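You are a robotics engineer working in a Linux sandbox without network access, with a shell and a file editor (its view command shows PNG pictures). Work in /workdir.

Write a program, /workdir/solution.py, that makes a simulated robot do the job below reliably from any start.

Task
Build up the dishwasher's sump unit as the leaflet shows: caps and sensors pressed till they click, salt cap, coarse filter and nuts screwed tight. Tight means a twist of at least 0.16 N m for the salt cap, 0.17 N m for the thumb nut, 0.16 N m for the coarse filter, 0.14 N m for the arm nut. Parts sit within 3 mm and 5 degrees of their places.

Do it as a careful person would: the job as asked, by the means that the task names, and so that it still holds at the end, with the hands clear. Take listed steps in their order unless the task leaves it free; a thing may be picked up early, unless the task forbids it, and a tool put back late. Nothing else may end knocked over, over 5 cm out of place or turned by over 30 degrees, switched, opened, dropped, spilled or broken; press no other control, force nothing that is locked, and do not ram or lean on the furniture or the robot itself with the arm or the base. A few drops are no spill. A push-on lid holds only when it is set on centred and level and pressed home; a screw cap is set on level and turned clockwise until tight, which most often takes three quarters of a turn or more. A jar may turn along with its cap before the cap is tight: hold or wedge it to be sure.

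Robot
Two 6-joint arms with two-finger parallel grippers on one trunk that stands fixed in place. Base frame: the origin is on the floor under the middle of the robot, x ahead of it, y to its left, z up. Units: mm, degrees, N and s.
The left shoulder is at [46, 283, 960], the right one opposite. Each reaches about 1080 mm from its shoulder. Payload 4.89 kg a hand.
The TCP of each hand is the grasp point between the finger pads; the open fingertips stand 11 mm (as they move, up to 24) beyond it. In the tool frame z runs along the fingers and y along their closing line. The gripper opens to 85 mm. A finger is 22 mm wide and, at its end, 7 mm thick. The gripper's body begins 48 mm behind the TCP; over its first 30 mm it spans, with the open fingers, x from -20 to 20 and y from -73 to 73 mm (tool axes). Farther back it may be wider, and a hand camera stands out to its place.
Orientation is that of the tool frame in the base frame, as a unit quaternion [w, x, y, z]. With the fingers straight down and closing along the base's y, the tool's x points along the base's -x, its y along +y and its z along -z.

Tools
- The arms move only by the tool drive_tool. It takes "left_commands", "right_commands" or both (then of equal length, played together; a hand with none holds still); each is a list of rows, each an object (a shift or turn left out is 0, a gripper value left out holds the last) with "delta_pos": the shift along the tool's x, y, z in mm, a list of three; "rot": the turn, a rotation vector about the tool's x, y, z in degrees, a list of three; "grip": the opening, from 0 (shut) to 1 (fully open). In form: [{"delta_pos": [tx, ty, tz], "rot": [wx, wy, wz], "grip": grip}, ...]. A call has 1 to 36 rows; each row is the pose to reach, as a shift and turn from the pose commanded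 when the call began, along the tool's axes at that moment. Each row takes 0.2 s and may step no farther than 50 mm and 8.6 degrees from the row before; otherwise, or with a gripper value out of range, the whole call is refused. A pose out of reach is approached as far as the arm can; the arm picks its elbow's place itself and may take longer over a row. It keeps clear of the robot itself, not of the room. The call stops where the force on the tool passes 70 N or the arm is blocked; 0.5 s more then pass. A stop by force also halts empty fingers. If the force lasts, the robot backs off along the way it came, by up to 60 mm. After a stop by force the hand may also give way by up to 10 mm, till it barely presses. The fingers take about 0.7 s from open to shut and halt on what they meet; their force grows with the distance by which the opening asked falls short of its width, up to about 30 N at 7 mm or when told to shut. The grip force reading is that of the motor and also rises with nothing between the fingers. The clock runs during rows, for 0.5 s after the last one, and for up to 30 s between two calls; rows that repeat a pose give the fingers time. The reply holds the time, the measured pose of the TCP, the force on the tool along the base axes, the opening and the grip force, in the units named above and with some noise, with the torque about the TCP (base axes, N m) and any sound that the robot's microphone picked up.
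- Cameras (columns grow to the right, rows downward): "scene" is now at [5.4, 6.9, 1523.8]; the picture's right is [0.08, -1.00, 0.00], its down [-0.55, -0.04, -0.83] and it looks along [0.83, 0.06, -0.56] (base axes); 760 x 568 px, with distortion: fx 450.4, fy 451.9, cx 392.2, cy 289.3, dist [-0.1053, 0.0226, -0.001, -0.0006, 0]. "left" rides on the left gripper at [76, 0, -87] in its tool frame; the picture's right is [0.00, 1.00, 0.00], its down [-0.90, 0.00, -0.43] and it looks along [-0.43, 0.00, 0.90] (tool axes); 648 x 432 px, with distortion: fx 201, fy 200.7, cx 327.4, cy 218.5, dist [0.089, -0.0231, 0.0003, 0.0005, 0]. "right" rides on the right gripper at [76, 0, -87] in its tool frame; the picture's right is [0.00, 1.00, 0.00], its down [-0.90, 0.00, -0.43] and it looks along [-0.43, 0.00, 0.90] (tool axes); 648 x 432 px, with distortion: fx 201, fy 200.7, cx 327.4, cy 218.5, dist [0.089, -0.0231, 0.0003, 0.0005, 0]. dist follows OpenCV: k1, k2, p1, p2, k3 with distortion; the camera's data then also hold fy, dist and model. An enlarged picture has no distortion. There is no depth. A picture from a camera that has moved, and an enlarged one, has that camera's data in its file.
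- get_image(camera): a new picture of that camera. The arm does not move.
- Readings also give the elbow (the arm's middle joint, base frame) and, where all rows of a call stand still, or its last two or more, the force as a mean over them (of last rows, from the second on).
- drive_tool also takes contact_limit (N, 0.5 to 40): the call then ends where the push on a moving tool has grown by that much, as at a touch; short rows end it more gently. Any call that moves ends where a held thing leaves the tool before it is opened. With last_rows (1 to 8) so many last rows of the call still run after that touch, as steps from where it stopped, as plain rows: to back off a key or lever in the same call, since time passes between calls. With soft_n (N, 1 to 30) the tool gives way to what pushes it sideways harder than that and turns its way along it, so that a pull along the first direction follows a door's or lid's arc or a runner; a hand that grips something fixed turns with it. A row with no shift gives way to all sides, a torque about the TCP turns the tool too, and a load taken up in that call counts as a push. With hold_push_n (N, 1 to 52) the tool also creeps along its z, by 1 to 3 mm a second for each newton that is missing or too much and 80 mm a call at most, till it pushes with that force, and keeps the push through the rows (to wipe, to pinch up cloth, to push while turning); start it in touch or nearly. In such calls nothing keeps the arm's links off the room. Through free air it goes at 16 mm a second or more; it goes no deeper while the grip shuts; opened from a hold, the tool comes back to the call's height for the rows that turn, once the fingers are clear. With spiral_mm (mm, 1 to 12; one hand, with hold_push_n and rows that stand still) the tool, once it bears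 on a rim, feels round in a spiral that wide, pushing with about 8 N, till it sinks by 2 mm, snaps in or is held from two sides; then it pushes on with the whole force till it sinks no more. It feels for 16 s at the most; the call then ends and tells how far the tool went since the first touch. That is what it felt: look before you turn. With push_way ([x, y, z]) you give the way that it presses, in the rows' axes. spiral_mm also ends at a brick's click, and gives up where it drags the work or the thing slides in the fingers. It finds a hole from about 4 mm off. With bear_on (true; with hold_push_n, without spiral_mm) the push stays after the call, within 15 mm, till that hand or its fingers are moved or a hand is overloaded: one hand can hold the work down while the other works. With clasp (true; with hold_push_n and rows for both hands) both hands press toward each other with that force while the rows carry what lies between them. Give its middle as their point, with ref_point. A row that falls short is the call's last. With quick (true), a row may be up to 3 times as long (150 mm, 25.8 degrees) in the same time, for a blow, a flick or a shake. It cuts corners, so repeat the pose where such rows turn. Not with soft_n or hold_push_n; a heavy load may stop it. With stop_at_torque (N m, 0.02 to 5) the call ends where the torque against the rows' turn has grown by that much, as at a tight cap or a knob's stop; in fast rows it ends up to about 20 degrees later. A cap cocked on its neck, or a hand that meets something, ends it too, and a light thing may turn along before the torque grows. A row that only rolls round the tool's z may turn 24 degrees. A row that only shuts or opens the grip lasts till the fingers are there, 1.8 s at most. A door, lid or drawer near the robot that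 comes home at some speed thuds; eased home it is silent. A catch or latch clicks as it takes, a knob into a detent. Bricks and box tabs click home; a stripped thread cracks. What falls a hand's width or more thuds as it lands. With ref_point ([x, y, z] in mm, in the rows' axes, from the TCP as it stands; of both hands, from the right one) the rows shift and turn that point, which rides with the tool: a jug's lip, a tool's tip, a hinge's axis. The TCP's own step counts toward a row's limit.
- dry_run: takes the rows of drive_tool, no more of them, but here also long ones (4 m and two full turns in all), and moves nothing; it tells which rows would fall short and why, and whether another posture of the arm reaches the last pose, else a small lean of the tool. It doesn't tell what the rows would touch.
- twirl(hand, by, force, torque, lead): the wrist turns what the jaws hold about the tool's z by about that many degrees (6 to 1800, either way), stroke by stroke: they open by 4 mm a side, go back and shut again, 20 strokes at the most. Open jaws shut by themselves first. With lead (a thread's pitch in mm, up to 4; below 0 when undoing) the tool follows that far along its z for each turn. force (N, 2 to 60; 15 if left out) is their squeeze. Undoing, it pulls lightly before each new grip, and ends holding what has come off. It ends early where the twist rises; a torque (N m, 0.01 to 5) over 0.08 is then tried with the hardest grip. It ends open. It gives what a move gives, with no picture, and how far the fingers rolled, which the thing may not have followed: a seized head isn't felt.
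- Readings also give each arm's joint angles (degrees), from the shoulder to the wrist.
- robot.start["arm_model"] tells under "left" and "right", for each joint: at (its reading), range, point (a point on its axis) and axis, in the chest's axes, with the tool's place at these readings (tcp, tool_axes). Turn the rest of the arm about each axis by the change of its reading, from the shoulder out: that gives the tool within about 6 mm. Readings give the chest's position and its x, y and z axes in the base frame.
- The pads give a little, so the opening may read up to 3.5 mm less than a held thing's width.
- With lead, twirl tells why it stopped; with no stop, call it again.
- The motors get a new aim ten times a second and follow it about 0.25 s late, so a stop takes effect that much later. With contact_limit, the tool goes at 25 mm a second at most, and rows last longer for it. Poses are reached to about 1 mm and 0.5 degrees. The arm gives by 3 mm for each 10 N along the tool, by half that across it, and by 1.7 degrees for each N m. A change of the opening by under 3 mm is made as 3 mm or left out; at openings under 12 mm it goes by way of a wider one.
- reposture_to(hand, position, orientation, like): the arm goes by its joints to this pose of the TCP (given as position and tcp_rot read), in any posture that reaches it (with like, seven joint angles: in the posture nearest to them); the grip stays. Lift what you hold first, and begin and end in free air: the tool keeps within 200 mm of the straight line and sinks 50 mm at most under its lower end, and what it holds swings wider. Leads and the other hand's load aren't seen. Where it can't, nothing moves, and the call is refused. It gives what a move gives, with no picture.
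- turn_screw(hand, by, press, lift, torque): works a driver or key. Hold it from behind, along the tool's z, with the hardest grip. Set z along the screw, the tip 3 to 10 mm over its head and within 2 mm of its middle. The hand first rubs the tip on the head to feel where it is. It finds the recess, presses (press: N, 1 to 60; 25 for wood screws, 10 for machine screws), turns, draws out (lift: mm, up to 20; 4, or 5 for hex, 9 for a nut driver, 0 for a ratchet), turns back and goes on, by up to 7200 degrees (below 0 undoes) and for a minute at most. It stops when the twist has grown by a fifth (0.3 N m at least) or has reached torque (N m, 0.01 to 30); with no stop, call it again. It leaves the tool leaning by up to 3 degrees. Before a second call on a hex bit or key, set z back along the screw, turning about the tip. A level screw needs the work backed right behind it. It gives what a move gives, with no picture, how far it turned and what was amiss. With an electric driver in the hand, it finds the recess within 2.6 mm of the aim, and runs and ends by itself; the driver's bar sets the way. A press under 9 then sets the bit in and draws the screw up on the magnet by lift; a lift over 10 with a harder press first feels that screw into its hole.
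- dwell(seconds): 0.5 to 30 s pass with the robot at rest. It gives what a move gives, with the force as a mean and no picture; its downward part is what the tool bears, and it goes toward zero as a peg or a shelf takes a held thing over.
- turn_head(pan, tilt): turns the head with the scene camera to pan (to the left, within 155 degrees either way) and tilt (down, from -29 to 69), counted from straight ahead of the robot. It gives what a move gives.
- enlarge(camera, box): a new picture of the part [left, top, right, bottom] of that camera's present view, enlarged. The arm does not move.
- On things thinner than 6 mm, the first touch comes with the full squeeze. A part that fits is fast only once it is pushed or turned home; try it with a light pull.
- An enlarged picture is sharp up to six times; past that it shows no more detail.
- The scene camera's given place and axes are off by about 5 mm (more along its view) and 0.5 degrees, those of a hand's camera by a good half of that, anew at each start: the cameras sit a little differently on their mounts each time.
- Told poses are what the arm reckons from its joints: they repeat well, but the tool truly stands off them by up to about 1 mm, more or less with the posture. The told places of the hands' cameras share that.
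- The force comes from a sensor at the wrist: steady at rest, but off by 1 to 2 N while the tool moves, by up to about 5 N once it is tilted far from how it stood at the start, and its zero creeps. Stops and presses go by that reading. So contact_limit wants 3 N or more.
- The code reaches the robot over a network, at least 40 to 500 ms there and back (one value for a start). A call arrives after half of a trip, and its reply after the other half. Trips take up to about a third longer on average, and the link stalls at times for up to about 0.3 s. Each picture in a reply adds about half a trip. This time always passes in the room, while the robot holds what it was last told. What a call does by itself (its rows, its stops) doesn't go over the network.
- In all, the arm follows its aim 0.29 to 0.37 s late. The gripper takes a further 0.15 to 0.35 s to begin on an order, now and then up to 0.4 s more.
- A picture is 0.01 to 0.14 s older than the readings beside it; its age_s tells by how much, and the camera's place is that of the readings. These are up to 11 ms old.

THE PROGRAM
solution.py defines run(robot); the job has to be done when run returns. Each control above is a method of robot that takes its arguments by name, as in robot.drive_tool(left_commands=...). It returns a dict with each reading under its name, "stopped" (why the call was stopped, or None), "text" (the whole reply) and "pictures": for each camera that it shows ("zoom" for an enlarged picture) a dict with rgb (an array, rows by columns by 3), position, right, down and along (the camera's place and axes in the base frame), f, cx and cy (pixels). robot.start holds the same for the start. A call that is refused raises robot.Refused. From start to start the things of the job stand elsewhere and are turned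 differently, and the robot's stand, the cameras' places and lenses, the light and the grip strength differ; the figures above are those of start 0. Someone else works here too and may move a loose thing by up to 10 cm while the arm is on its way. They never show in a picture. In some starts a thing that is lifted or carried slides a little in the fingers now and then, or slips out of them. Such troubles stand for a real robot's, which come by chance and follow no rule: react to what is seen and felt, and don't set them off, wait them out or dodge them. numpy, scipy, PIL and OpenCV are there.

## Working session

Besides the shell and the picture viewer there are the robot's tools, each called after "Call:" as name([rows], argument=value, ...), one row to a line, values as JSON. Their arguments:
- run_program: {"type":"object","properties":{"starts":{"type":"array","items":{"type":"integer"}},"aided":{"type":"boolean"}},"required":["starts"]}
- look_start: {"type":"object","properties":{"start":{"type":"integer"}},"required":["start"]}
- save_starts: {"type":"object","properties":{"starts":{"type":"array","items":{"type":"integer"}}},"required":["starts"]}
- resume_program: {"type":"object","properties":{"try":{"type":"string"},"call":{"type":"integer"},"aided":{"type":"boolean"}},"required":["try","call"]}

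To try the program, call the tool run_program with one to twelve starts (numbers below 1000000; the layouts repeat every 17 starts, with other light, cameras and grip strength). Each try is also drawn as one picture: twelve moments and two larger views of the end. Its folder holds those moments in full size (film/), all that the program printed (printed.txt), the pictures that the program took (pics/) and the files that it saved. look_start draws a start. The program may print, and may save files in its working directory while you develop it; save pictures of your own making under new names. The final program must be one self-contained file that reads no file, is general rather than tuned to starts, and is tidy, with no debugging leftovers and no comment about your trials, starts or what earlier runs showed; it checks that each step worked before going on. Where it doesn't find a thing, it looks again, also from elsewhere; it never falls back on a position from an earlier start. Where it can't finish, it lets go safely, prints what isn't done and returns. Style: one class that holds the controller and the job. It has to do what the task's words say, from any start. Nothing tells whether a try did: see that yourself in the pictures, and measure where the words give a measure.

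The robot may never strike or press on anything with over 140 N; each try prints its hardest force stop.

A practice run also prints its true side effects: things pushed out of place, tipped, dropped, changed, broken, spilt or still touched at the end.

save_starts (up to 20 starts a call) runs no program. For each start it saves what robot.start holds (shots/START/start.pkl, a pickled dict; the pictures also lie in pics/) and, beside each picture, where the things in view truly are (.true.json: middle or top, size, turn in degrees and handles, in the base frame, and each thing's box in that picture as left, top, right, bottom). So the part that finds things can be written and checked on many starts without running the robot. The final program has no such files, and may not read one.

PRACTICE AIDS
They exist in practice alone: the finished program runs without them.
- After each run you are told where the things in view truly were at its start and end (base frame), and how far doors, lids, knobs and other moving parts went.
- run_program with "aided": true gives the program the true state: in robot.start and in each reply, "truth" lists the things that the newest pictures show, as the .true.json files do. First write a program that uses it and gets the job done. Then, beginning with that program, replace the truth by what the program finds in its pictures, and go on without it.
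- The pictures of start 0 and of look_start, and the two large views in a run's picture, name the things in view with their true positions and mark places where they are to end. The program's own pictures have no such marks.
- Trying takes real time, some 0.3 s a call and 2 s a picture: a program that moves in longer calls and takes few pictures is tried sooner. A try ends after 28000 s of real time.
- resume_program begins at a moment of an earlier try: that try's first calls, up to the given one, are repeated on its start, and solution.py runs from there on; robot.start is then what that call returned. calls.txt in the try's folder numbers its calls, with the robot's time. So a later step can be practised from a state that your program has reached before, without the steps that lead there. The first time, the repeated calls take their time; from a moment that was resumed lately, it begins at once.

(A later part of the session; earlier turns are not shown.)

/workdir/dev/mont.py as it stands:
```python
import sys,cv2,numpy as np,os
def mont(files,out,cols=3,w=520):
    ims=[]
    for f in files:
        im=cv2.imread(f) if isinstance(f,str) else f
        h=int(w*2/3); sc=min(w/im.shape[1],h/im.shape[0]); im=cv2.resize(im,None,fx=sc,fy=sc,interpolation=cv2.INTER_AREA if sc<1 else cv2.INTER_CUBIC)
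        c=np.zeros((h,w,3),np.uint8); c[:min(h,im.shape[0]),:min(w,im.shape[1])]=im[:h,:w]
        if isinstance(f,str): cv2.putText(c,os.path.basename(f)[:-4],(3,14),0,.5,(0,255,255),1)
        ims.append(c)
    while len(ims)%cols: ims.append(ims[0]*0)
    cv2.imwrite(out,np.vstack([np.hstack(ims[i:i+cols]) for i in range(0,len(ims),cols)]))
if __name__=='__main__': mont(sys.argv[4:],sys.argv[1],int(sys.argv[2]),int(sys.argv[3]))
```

View /tmp/m.png

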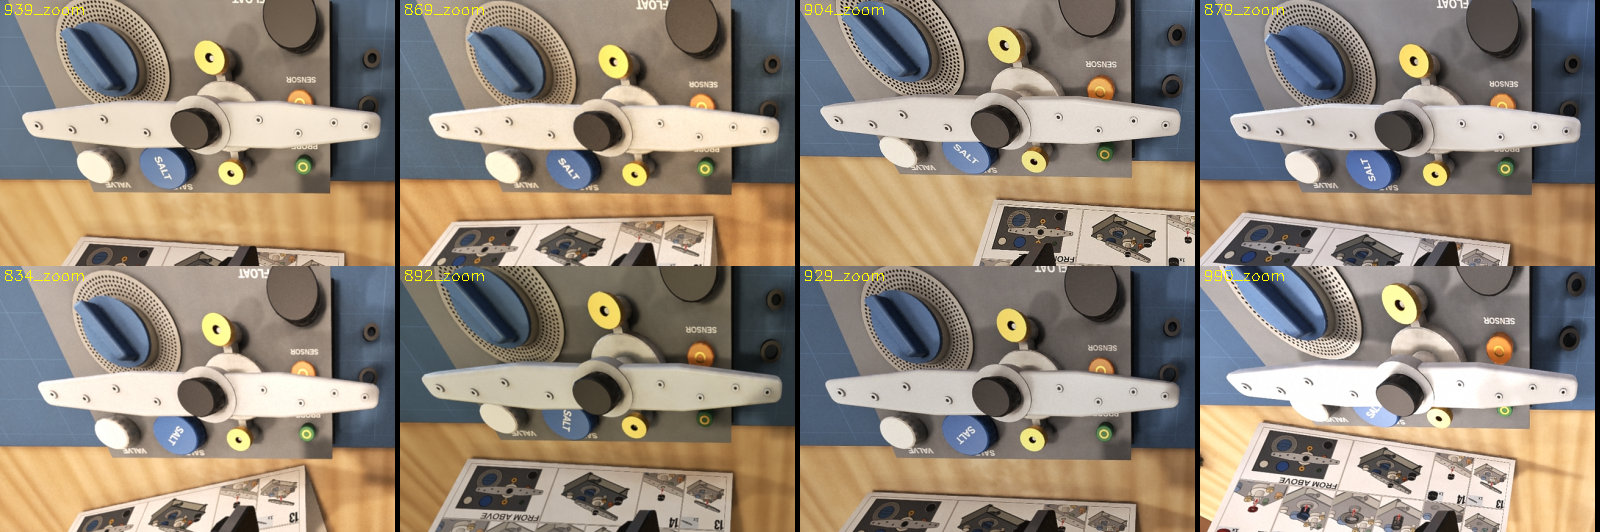

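Call:
run_program(starts=[408,409,411,412,414,418,420,423])

```text
start 408: the program ran to its end; ended at 1689 s after 1024 calls; force stops 0; side effects: none; picture: runs/024_start408/film.png
truly, at the start (base frame, mm): check valve middle [950.0, -180.0, 760.0], turned -40.0 degrees; float middle [782.0, 187.0, 757.0], turned -90.0 degrees; diverter disc middle [751.0, 320.0, 755.0], turned 35.0 degrees; diverter cover middle [929.0, 253.0, 789.0], turned -90.0 degrees; fine filter middle [785.0, -223.0, 777.0], turned -10.0 degrees; steel screen middle [762.0, -367.0, 754.0], turned 17.0 degrees; bearing ring middle [684.0, 399.0, 749.0], turned -21.0 degrees; spray arm middle [725.0, 0.0, 756.0], turned -90.0 degrees; valve cap middle [725.0, -185.0, 757.0], turned -90.0 degrees; soil sensor middle [885.0, 185.0, 765.0], turned -90.0 degrees; heat probe middle [822.0, 175.0, 757.0], turned 30.0 degrees; float dome middle [720.0, 200.0, 764.0], turned -90.0 degrees; salt cap middle [932.0, -369.0, 758.0], turned -48.0 degrees; thumb nut middle [824.0, 420.0, 750.0], turned -169.0 degrees; thumb nut middle [819.0, 371.0, 755.0], turned -173.0 degrees; coarse filter middle [964.0, -281.0, 778.0], turned 127.0 degrees
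truly, at the end (base frame, mm): float middle [815.0, 108.0, 817.0], turned -70.0 degrees; diverter disc middle [893.0, 41.0, 815.0], turned 90.0 degrees; diverter cover middle [894.0, 40.0, 849.0], turned -90.0 degrees; fine filter middle [845.0, -64.0, 789.0], turned 10.0 degrees; steel screen middle [845.0, -64.0, 814.0], turned 46.0 degrees; bearing ring middle [894.0, 40.0, 860.0], turned -32.0 degrees; spray arm middle [894.0, 40.0, 872.0], turned -91.0 degrees; valve cap middle [943.0, -110.0, 818.0], turned -91.0 degrees; soil sensor middle [880.0, 110.0, 809.0], turned -90.0 degrees; heat probe middle [942.0, 110.0, 806.0], turned 156.0 degrees; float dome middle [816.0, 109.0, 825.0], turned -90.0 degrees; salt cap middle [943.0, -37.0, 818.0], turned 76.0 degrees; thumb nut middle [844.0, 41.0, 835.0], turned -134.0 degrees; thumb nut middle [944.0, 40.0, 835.0], turned -23.0 degrees; coarse filter middle [845.0, -63.0, 811.0], turned 29.0 degrees; arm nut middle [894.0, 40.0, 888.0], turned 158.0 degrees
Trouble: the check valve is not where it was.
The sump unit is built.

start 409: the program ran to its end; ended at 1664 s after 886 calls; force stops 0; side effects: none; picture: runs/024_start409/film.png
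truly, at the start (base frame, mm): check valve middle [937.0, -56.0, 760.0], turned -174.0 degrees; float middle [782.0, 337.0, 757.0], turned -90.0 degrees; diverter disc middle [700.0, 419.0, 755.0], turned -76.0 degrees; diverter cover middle [845.0, 425.0, 789.0], turned -90.0 degrees; fine filter middle [848.0, -47.0, 777.0], turned -111.0 degrees; steel screen middle [748.0, -191.0, 754.0], turned -157.0 degrees; bearing ring middle [952.0, 567.0, 749.0], turned 31.0 degrees; spray arm middle [725.0, 150.0, 756.0], turned -90.0 degrees; valve cap middle [721.0, -46.0, 757.0], turned -177.0 degrees; soil sensor middle [885.0, 335.0, 765.0], turned -90.0 degrees; heat probe middle [835.0, 335.0, 768.0], turned -90.0 degrees; float dome middle [720.0, 350.0, 764.0], turned -90.0 degrees; salt cap middle [876.0, -165.0, 758.0], turned -145.0 degrees; thumb nut middle [747.0, 574.0, 752.0], turned -5.0 degrees; thumb nut middle [841.0, 554.0, 755.0], turned -146.0 degrees; coarse filter middle [973.0, -139.0, 778.0], turned 124.0 degrees
truly, at the end (base frame, mm): float middle [815.0, 260.0, 817.0], turned -60.0 degrees; diverter disc middle [893.0, 192.0, 815.0], turned -90.0 degrees; diverter cover middle [893.0, 193.0, 849.0], turned -90.0 degrees; fine filter middle [845.0, 88.0, 789.0], turned -100.0 degrees; steel screen middle [844.0, 88.0, 814.0], turned -136.0 degrees; bearing ring middle [892.0, 192.0, 860.0], turned -38.0 degrees; spray arm middle [893.0, 193.0, 872.0], turned -90.0 degrees; valve cap middle [943.0, 42.0, 818.0], turned -38.0 degrees; soil sensor middle [879.0, 262.0, 809.0], turned -90.0 degrees; heat probe middle [941.0, 262.0, 806.0], turned -100.0 degrees; float dome middle [815.0, 260.0, 825.0], turned -100.0 degrees; salt cap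 middle [943.0, 115.0, 818.0], turned 8.0 degrees; thumb nut middle [843.0, 192.0, 835.0], turned 100.0 degrees; thumb nut middle [943.0, 192.0, 835.0], turned 161.0 degrees; coarse filter middle [845.0, 88.0, 811.0], turned -64.0 degrees; arm nut middle [893.0, 193.0, 888.0], turned -48.0 degrees
The sump unit is built.

start 411: the program ran to its end; ended at 1757 s after 937 calls; force stops 0; side effects: none; picture: runs/024_start411/film.png
truly, at the start (base frame, mm): check valve middle [880.0, -135.0, 760.0], turned -90.0 degrees; float middle [782.0, 237.0, 757.0], turned -90.0 degrees; diverter disc middle [957.0, 380.0, 755.0], turned -48.0 degrees; diverter cover middle [845.0, 325.0, 789.0], turned -90.0 degrees; fine filter middle [800.0, -150.0, 777.0], turned -90.0 degrees; steel screen middle [796.0, -304.0, 754.0], turned 26.0 degrees; bearing ring middle [866.0, 465.0, 750.0], turned 174.0 degrees; spray arm middle [725.0, 50.0, 756.0], turned -90.0 degrees; valve cap middle [725.0, -135.0, 757.0], turned -90.0 degrees; soil sensor middle [885.0, 235.0, 765.0], turned -90.0 degrees; heat probe middle [821.0, 218.0, 757.0], turned 19.0 degrees; float dome middle [978.0, 278.0, 764.0], turned -81.0 degrees; salt cap middle [927.0, -322.0, 758.0], turned 71.0 degrees; thumb nut middle [860.0, 396.0, 755.0], turned 46.0 degrees; thumb nut middle [773.0, 445.0, 755.0], turned 167.0 degrees; coarse filter middle [968.0, -191.0, 778.0], turned -62.0 degrees
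truly, at the end (base frame, mm): check valve middle [943.0, -59.0, 806.0], turned -159.0 degrees; float middle [815.0, 159.0, 817.0], turned -70.0 degrees; diverter disc middle [893.0, 91.0, 815.0], turned -91.0 degrees; diverter cover middle [894.0, 91.0, 849.0], turned -90.0 degrees; fine filter middle [844.0, -13.0, 789.0], turned -81.0 degrees; steel screen middle [844.0, -13.0, 814.0], turned 45.0 degrees; bearing ring middle [893.0, 91.0, 860.0], turned 94.0 degrees; spray arm middle [894.0, 91.0, 872.0], turned -90.0 degrees; valve cap middle [943.0, -59.0, 819.0], turned 122.0 degrees; soil sensor middle [880.0, 161.0, 809.0], turned -100.0 degrees; heat probe middle [942.0, 160.0, 806.0], turned 87.0 degrees; float dome middle [816.0, 159.0, 825.0], turned -91.0 degrees; salt cap middle [943.0, 13.0, 818.0], turned -98.0 degrees; thumb nut middle [943.0, 90.0, 835.0], turned -4.0 degrees; thumb nut middle [843.0, 91.0, 835.0], turned 127.0 degrees; coarse filter middle [845.0, -13.0, 811.0], turned 52.0 degrees
Trouble: the valve cap is not where it was.
The sump unit is built.

start 412: the program ran to its end; ended at 1622 s after 916 calls; force stops 0; side effects: none; picture: runs/024_start412/film.png
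truly, at the start (base frame, mm): check valve middle [696.0, -235.0, 760.0], turned -4.0 degrees; float middle [732.0, 137.0, 757.0], turned -90.0 degrees; diverter disc middle [650.0, 227.0, 755.0], turned -104.0 degrees; diverter cover middle [795.0, 225.0, 789.0], turned -90.0 degrees; fine filter middle [750.0, -250.0, 777.0], turned -90.0 degrees; steel screen middle [658.0, -389.0, 754.0], turned 174.0 degrees; bearing ring middle [726.0, 317.0, 752.0], turned 105.0 degrees; spray arm middle [675.0, -50.0, 756.0], turned -90.0 degrees; valve cap middle [907.0, -257.0, 757.0], turned -144.0 degrees; soil sensor middle [835.0, 135.0, 765.0], turned -90.0 degrees; heat probe middle [787.0, 116.0, 757.0], turned 140.0 degrees; float dome middle [670.0, 150.0, 764.0], turned -90.0 degrees; salt cap middle [861.0, -467.0, 756.0], turned -105.0 degrees; thumb nut middle [852.0, 296.0, 755.0], turned 67.0 degrees; thumb nut middle [900.0, 329.0, 755.0], turned 52.0 degrees; coarse filter middle [850.0, -331.0, 778.0], turned 178.0 degrees
truly, at the end (base frame, mm): check valve middle [892.0, -159.0, 806.0], turned 5.0 degrees; float middle [764.0, 60.0, 817.0], turned -80.0 degrees; diverter disc middle [842.0, -9.0, 815.0], turned -91.0 degrees; diverter cover middle [842.0, -8.0, 849.0], turned -90.0 degrees; fine filter middle [793.0, -112.0, 789.0], turned -80.0 degrees; steel screen middle [792.0, -113.0, 814.0], turned -166.0 degrees; bearing ring middle [842.0, -8.0, 860.0], turned -155.0 degrees; spray arm middle [842.0, -8.0, 872.0], turned 90.0 degrees; valve cap middle [891.0, -158.0, 818.0], turned -134.0 degrees; soil sensor middle [828.0, 62.0, 809.0], turned -100.0 degrees; heat probe middle [890.0, 62.0, 806.0], turned 68.0 degrees; float dome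 middle [764.0, 60.0, 825.0], turned -100.0 degrees; salt cap middle [892.0, -85.0, 818.0], turned 178.0 degrees; thumb nut middle [892.0, -8.0, 835.0], turned 25.0 degrees; thumb nut middle [792.0, -8.0, 835.0], turned 5.0 degrees; coarse filter middle [794.0, -112.0, 811.0], turned 16.0 degrees
The sump unit is built.

start 414: the program ran to its end; ended at 1398 s after 819 calls; force stops 0; side effects: none; picture: runs/024_start414/film.png
truly, at the start (base frame, mm): check valve middle [876.0, -69.0, 760.0], turned 17.0 degrees; float middle [883.0, 291.0, 757.0], turned -74.0 degrees; diverter disc middle [652.0, 320.0, 755.0], turned -127.0 degrees; diverter cover middle [878.0, 372.0, 789.0], turned -105.0 degrees; fine filter middle [750.0, -100.0, 777.0], turned -90.0 degrees; steel screen middle [698.0, -237.0, 754.0], turned 51.0 degrees; bearing ring middle [840.0, 516.0, 750.0], turned -122.0 degrees; spray arm middle [675.0, 100.0, 756.0], turned -90.0 degrees; valve cap middle [670.0, -123.0, 757.0], turned -23.0 degrees; soil sensor middle [835.0, 285.0, 765.0], turned -90.0 degrees; heat probe middle [785.0, 285.0, 768.0], turned -90.0 degrees; float dome middle [745.0, 406.0, 764.0], turned -68.0 degrees; salt cap middle [931.0, -187.0, 758.0], turned 148.0 degrees; thumb nut middle [780.0, 530.0, 752.0], turned 0.0 degrees; thumb nut middle [725.0, 460.0, 755.0], turned -90.0 degrees; coarse filter middle [876.0, -274.0, 778.0], turned -146.0 degrees
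truly, at the end (base frame, mm): float middle [765.0, 209.0, 817.0], turned -122.0 degrees; diverter disc middle [844.0, 141.0, 815.0], turned -89.0 degrees; diverter cover middle [844.0, 141.0, 849.0], turned -90.0 degrees; fine filter middle [795.0, 37.0, 789.0], turned -80.0 degrees; steel screen middle [795.0, 37.0, 814.0], turned 71.0 degrees; bearing ring middle [844.0, 141.0, 860.0], turned -22.0 degrees; spray arm middle [844.0, 141.0, 872.0], turned -91.0 degrees; valve cap middle [893.0, -9.0, 818.0], turned -13.0 degrees; soil sensor middle [830.0, 211.0, 809.0], turned -99.0 degrees; heat probe middle [892.0, 211.0, 806.0], turned -110.0 degrees; float dome middle [766.0, 209.0, 825.0], turned -88.0 degrees; salt cap middle [894.0, 64.0, 818.0], turned -8.0 degrees; thumb nut middle [794.0, 141.0, 835.0], turned 103.0 degrees; thumb nut middle [894.0, 141.0, 835.0], turned -171.0 degrees; coarse filter middle [796.0, 37.0, 811.0], turned 25.0 degrees; arm nut middle [844.0, 141.0, 888.0], turned 166.0 degrees
The sump unit is built.

start 418: the program ran to its end; ended at 2234 s after 1086 calls; force stops 0; side effects: none; picture: runs/024_start418/film.png
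truly, at the start (base frame, mm): check valve middle [894.0, -118.0, 760.0], turned -149.0 degrees; float middle [732.0, 287.0, 757.0], turned -90.0 degrees; diverter disc middle [914.0, 443.0, 755.0], turned -57.0 degrees; diverter cover middle [795.0, 375.0, 789.0], turned -90.0 degrees; fine filter middle [750.0, -100.0, 777.0], turned -90.0 degrees; steel screen middle [661.0, -254.0, 754.0], turned -128.0 degrees; bearing ring middle [761.0, 514.0, 751.0], turned 110.0 degrees; spray arm middle [675.0, 100.0, 756.0], turned -90.0 degrees; valve cap middle [675.0, -85.0, 757.0], turned -90.0 degrees; soil sensor middle [835.0, 285.0, 765.0], turned -90.0 degrees; heat probe middle [765.0, 282.0, 757.0], turned -19.0 degrees; float dome middle [638.0, 320.0, 763.0], turned 130.0 degrees; salt cap middle [858.0, -317.0, 756.0], turned -140.0 degrees; thumb nut middle [673.0, 448.0, 755.0], turned -128.0 degrees; thumb nut middle [882.0, 517.0, 751.0], turned -174.0 degrees; coarse filter middle [825.0, -170.0, 778.0], turned -90.0 degrees
truly, at the end (base frame, mm): check valve middle [892.0, -9.0, 806.0], turned -139.0 degrees; float middle [764.0, 210.0, 817.0], turned -70.0 degrees; diverter disc middle [842.0, 141.0, 815.0], turned -90.0 degrees; diverter cover middle [842.0, 141.0, 849.0], turned -90.0 degrees; fine filter middle [794.0, 38.0, 789.0], turned -78.0 degrees; steel screen middle [794.0, 37.0, 814.0], turned -108.0 degrees; bearing ring middle [842.0, 141.0, 860.0], turned 9.0 degrees; spray arm middle [843.0, 141.0, 872.0], turned -90.0 degrees; valve cap middle [892.0, -9.0, 819.0], turned -90.0 degrees; soil sensor middle [828.0, 211.0, 809.0], turned -101.0 degrees; heat probe middle [890.0, 211.0, 806.0], turned 69.0 degrees; float dome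 middle [764.0, 210.0, 825.0], turned 125.0 degrees; salt cap middle [892.0, 64.0, 818.0], turned 59.0 degrees; thumb nut middle [892.0, 141.0, 835.0], turned 3.0 degrees; thumb nut middle [792.0, 142.0, 835.0], turned -122.0 degrees; coarse filter middle [794.0, 38.0, 811.0], turned 26.0 degrees
Trouble: the left hand stopped short: stopped in row 11 (left hand): the held thing left the tool; the commanded pose is now the measured one.
Trouble: the fingers missed the thumb nut.
The sump unit is built.

start 420: the program ran to its end; ended at 1650 s after 881 calls; force stops 0; side effects: none; picture: runs/024_start420/film.png
truly, at the start (base frame, mm): check valve middle [952.0, -102.0, 760.0], turned -21.0 degrees; float middle [782.0, 287.0, 757.0], turned -90.0 degrees; diverter disc middle [728.0, 385.0, 755.0], turned -90.0 degrees; diverter cover middle [845.0, 375.0, 789.0], turned -90.0 degrees; fine filter middle [800.0, -100.0, 777.0], turned -90.0 degrees; steel screen middle [751.0, -249.0, 754.0], turned -152.0 degrees; bearing ring middle [919.0, 453.0, 752.0], turned 143.0 degrees; spray arm middle [725.0, 100.0, 756.0], turned -90.0 degrees; valve cap middle [736.0, -96.0, 757.0], turned -110.0 degrees; soil sensor middle [885.0, 285.0, 765.0], turned -90.0 degrees; heat probe middle [835.0, 285.0, 768.0], turned -90.0 degrees; float dome middle [720.0, 300.0, 764.0], turned -90.0 degrees; salt cap middle [969.0, -162.0, 758.0], turned 22.0 degrees; thumb nut middle [940.0, 523.0, 752.0], turned 180.0 degrees; thumb nut middle [783.0, 482.0, 755.0], turned 103.0 degrees; coarse filter middle [926.0, -275.0, 778.0], turned 63.0 degrees
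truly, at the end (base frame, mm): check valve middle [942.0, -8.0, 806.0], turned -13.0 degrees; float middle [814.0, 210.0, 817.0], turned -70.0 degrees; diverter disc middle [892.0, 142.0, 815.0], turned -90.0 degrees; diverter cover middle [892.0, 142.0, 849.0], turned -90.0 degrees; fine filter middle [844.0, 38.0, 789.0], turned -79.0 degrees; steel screen middle [843.0, 38.0, 814.0], turned -131.0 degrees; bearing ring middle [892.0, 142.0, 860.0], turned 123.0 degrees; spray arm middle [892.0, 142.0, 872.0], turned -90.0 degrees; valve cap middle [942.0, -8.0, 818.0], turned 89.0 degrees; soil sensor middle [878.0, 212.0, 809.0], turned -100.0 degrees; heat probe middle [940.0, 212.0, 806.0], turned 40.0 degrees; float dome middle [814.0, 210.0, 825.0], turned -100.0 degrees; salt cap middle [942.0, 65.0, 818.0], turned 179.0 degrees; thumb nut middle [842.0, 142.0, 835.0], turned -104.0 degrees; thumb nut middle [942.0, 142.0, 835.0], turned 53.0 degrees; coarse filter middle [844.0, 38.0, 811.0], turned -154.0 degrees
The sump unit is built.

start 423: the program ran to its end; ended at 1980 s after 1015 calls; force stops 0; side effects: none; picture: runs/024_start423/film.png
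truly, at the start (base frame, mm): check valve middle [965.0, -224.0, 760.0], turned 133.0 degrees; float middle [782.0, 187.0, 757.0], turned -90.0 degrees; diverter disc middle [741.0, 286.0, 755.0], turned -28.0 degrees; diverter cover middle [887.0, 283.0, 789.0], turned -91.0 degrees; fine filter middle [800.0, -200.0, 777.0], turned -90.0 degrees; steel screen middle [754.0, -357.0, 754.0], turned 3.0 degrees; bearing ring middle [693.0, 353.0, 751.0], turned 3.0 degrees; spray arm middle [725.0, 0.0, 756.0], turned -90.0 degrees; valve cap middle [725.0, -185.0, 757.0], turned -90.0 degrees; soil sensor middle [885.0, 185.0, 765.0], turned -90.0 degrees; heat probe middle [835.0, 185.0, 768.0], turned -90.0 degrees; float dome middle [720.0, 200.0, 764.0], turned -90.0 degrees; salt cap middle [966.0, -291.0, 758.0], turned 133.0 degrees; thumb nut middle [833.0, 392.0, 755.0], turned 145.0 degrees; thumb nut middle [730.0, 420.0, 750.0], turned 108.0 degrees; coarse filter middle [704.0, -262.0, 778.0], turned -1.0 degrees
truly, at the end (base frame, mm): check valve middle [942.0, -108.0, 806.0], turned 132.0 degrees; float middle [814.0, 110.0, 817.0], turned -70.0 degrees; diverter disc middle [892.0, 43.0, 815.0], turned -90.0 degrees; diverter cover middle [892.0, 42.0, 849.0], turned -90.0 degrees; fine filter middle [844.0, -62.0, 789.0], turned -80.0 degrees; steel screen middle [844.0, -61.0, 814.0], turned 33.0 degrees; bearing ring middle [892.0, 42.0, 860.0], turned -34.0 degrees; spray arm middle [892.0, 42.0, 872.0], turned -91.0 degrees; valve cap middle [942.0, -108.0, 818.0], turned -70.0 degrees; soil sensor middle [878.0, 112.0, 809.0], turned -89.0 degrees; heat probe middle [940.0, 112.0, 806.0], turned -80.0 degrees; float dome middle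 [814.0, 110.0, 825.0], turned -90.0 degrees; salt cap middle [942.0, -35.0, 818.0], turned -18.0 degrees; thumb nut middle [942.0, 42.0, 835.0], turned -63.0 degrees; thumb nut middle [842.0, 42.0, 835.0], turned -29.0 degrees; coarse filter middle [844.0, -62.0, 811.0], turned -155.0 degrees
Trouble: the fingers missed the thumb nut.
The sump unit is built.
```

```bash
cd /workdir; cmp solution.py runs/024_start423/solution.py && cmp solution.py runs/023_start311/solution.py && echo same; grep -n 'open(\|pickle\|truth\|import ' solution.py; grep -n '#' solution.py | cut -c1-110; cat runs/02[34]_*/printed.txt | cut -c1-45 | sort | uniq -c; python3 dev/mont.py /tmp/m.png 4 400 $(for s in 408 409 411 412 414 418 420 423; do ls runs/024_start$s/pics/*.png | sort -V | tail -1; done)
```

```text
same
6:from itertools import product
7:from types import SimpleNamespace
9:import cv2
10:import numpy as np
11:from numpy.linalg import inv, norm
12:from scipy.spatial.transform import Rotation
100:MAT, TABLE = -60.0, -68.0  # heights against the base's plate
103:# The rims and studs of the sump base, its outline, and the mat with the holders of probe and sensor.
114:WING = [(17, 15), (18, 60), (9.5, 135)]  # a quarter of the spray arm's outline
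156:# The leaflet's order, with the place of each part's foot on the base.
165:# How high above its place a part stands when it has just been set on.
174:STRETCH, ROLL = 805.0, 168.0  # how far an arm is stretched and its wrist rolled at the most
175:GLARE = 5.45  # the brightness from which a picture tells no colour
199:    # ---- Readings and moves
302:    # ---- Room for the hands
418:    # ---- Pictures
597:    # ---- Finding the base
708:    # ---- Finding the parts
981:    # ---- Grasps
1105:    # ---- Taking and setting down
1275:    # ---- Pressing and screwing
1366:    # ---- The job
     16 The sump unit is built.
      1 Trouble: the check valve is not where it was.
      2 Trouble: the fingers missed the thumb nut.
      2 Trouble: the float dome is not where it was.
      2 Trouble: the left hand stopped short: stopped
      1 Trouble: the thumb nut is not where it was.
      1 Trouble: the valve cap is not where it was.
```

View /tmp/m.png

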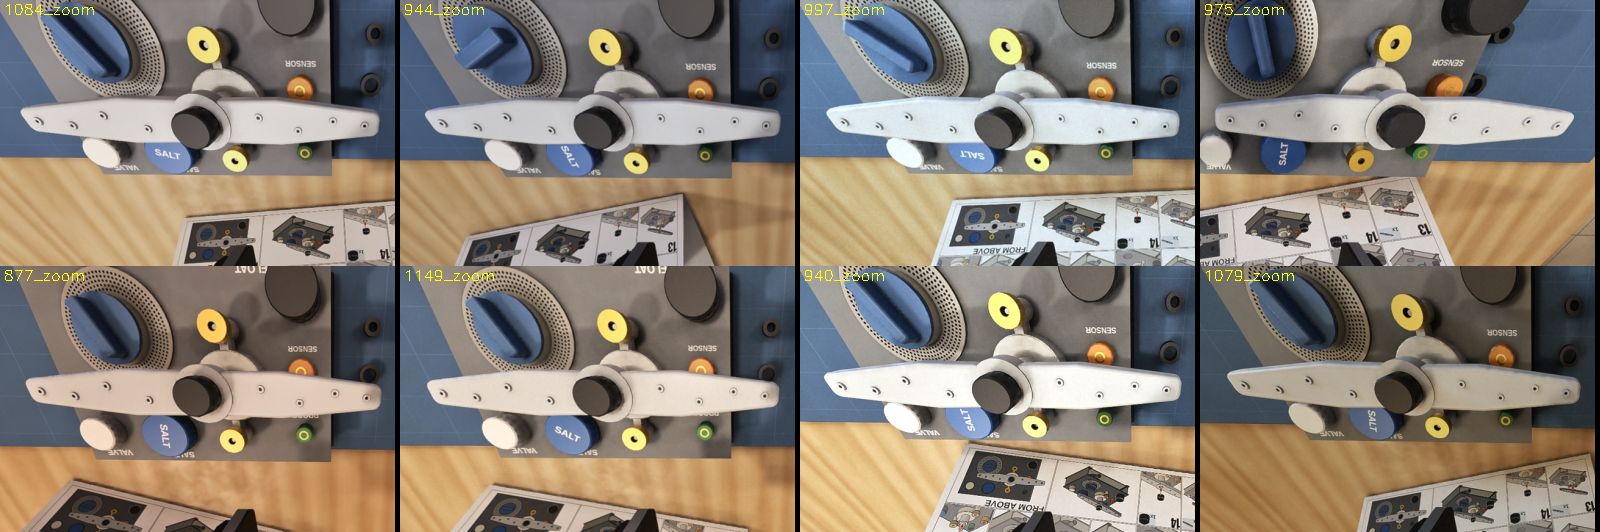

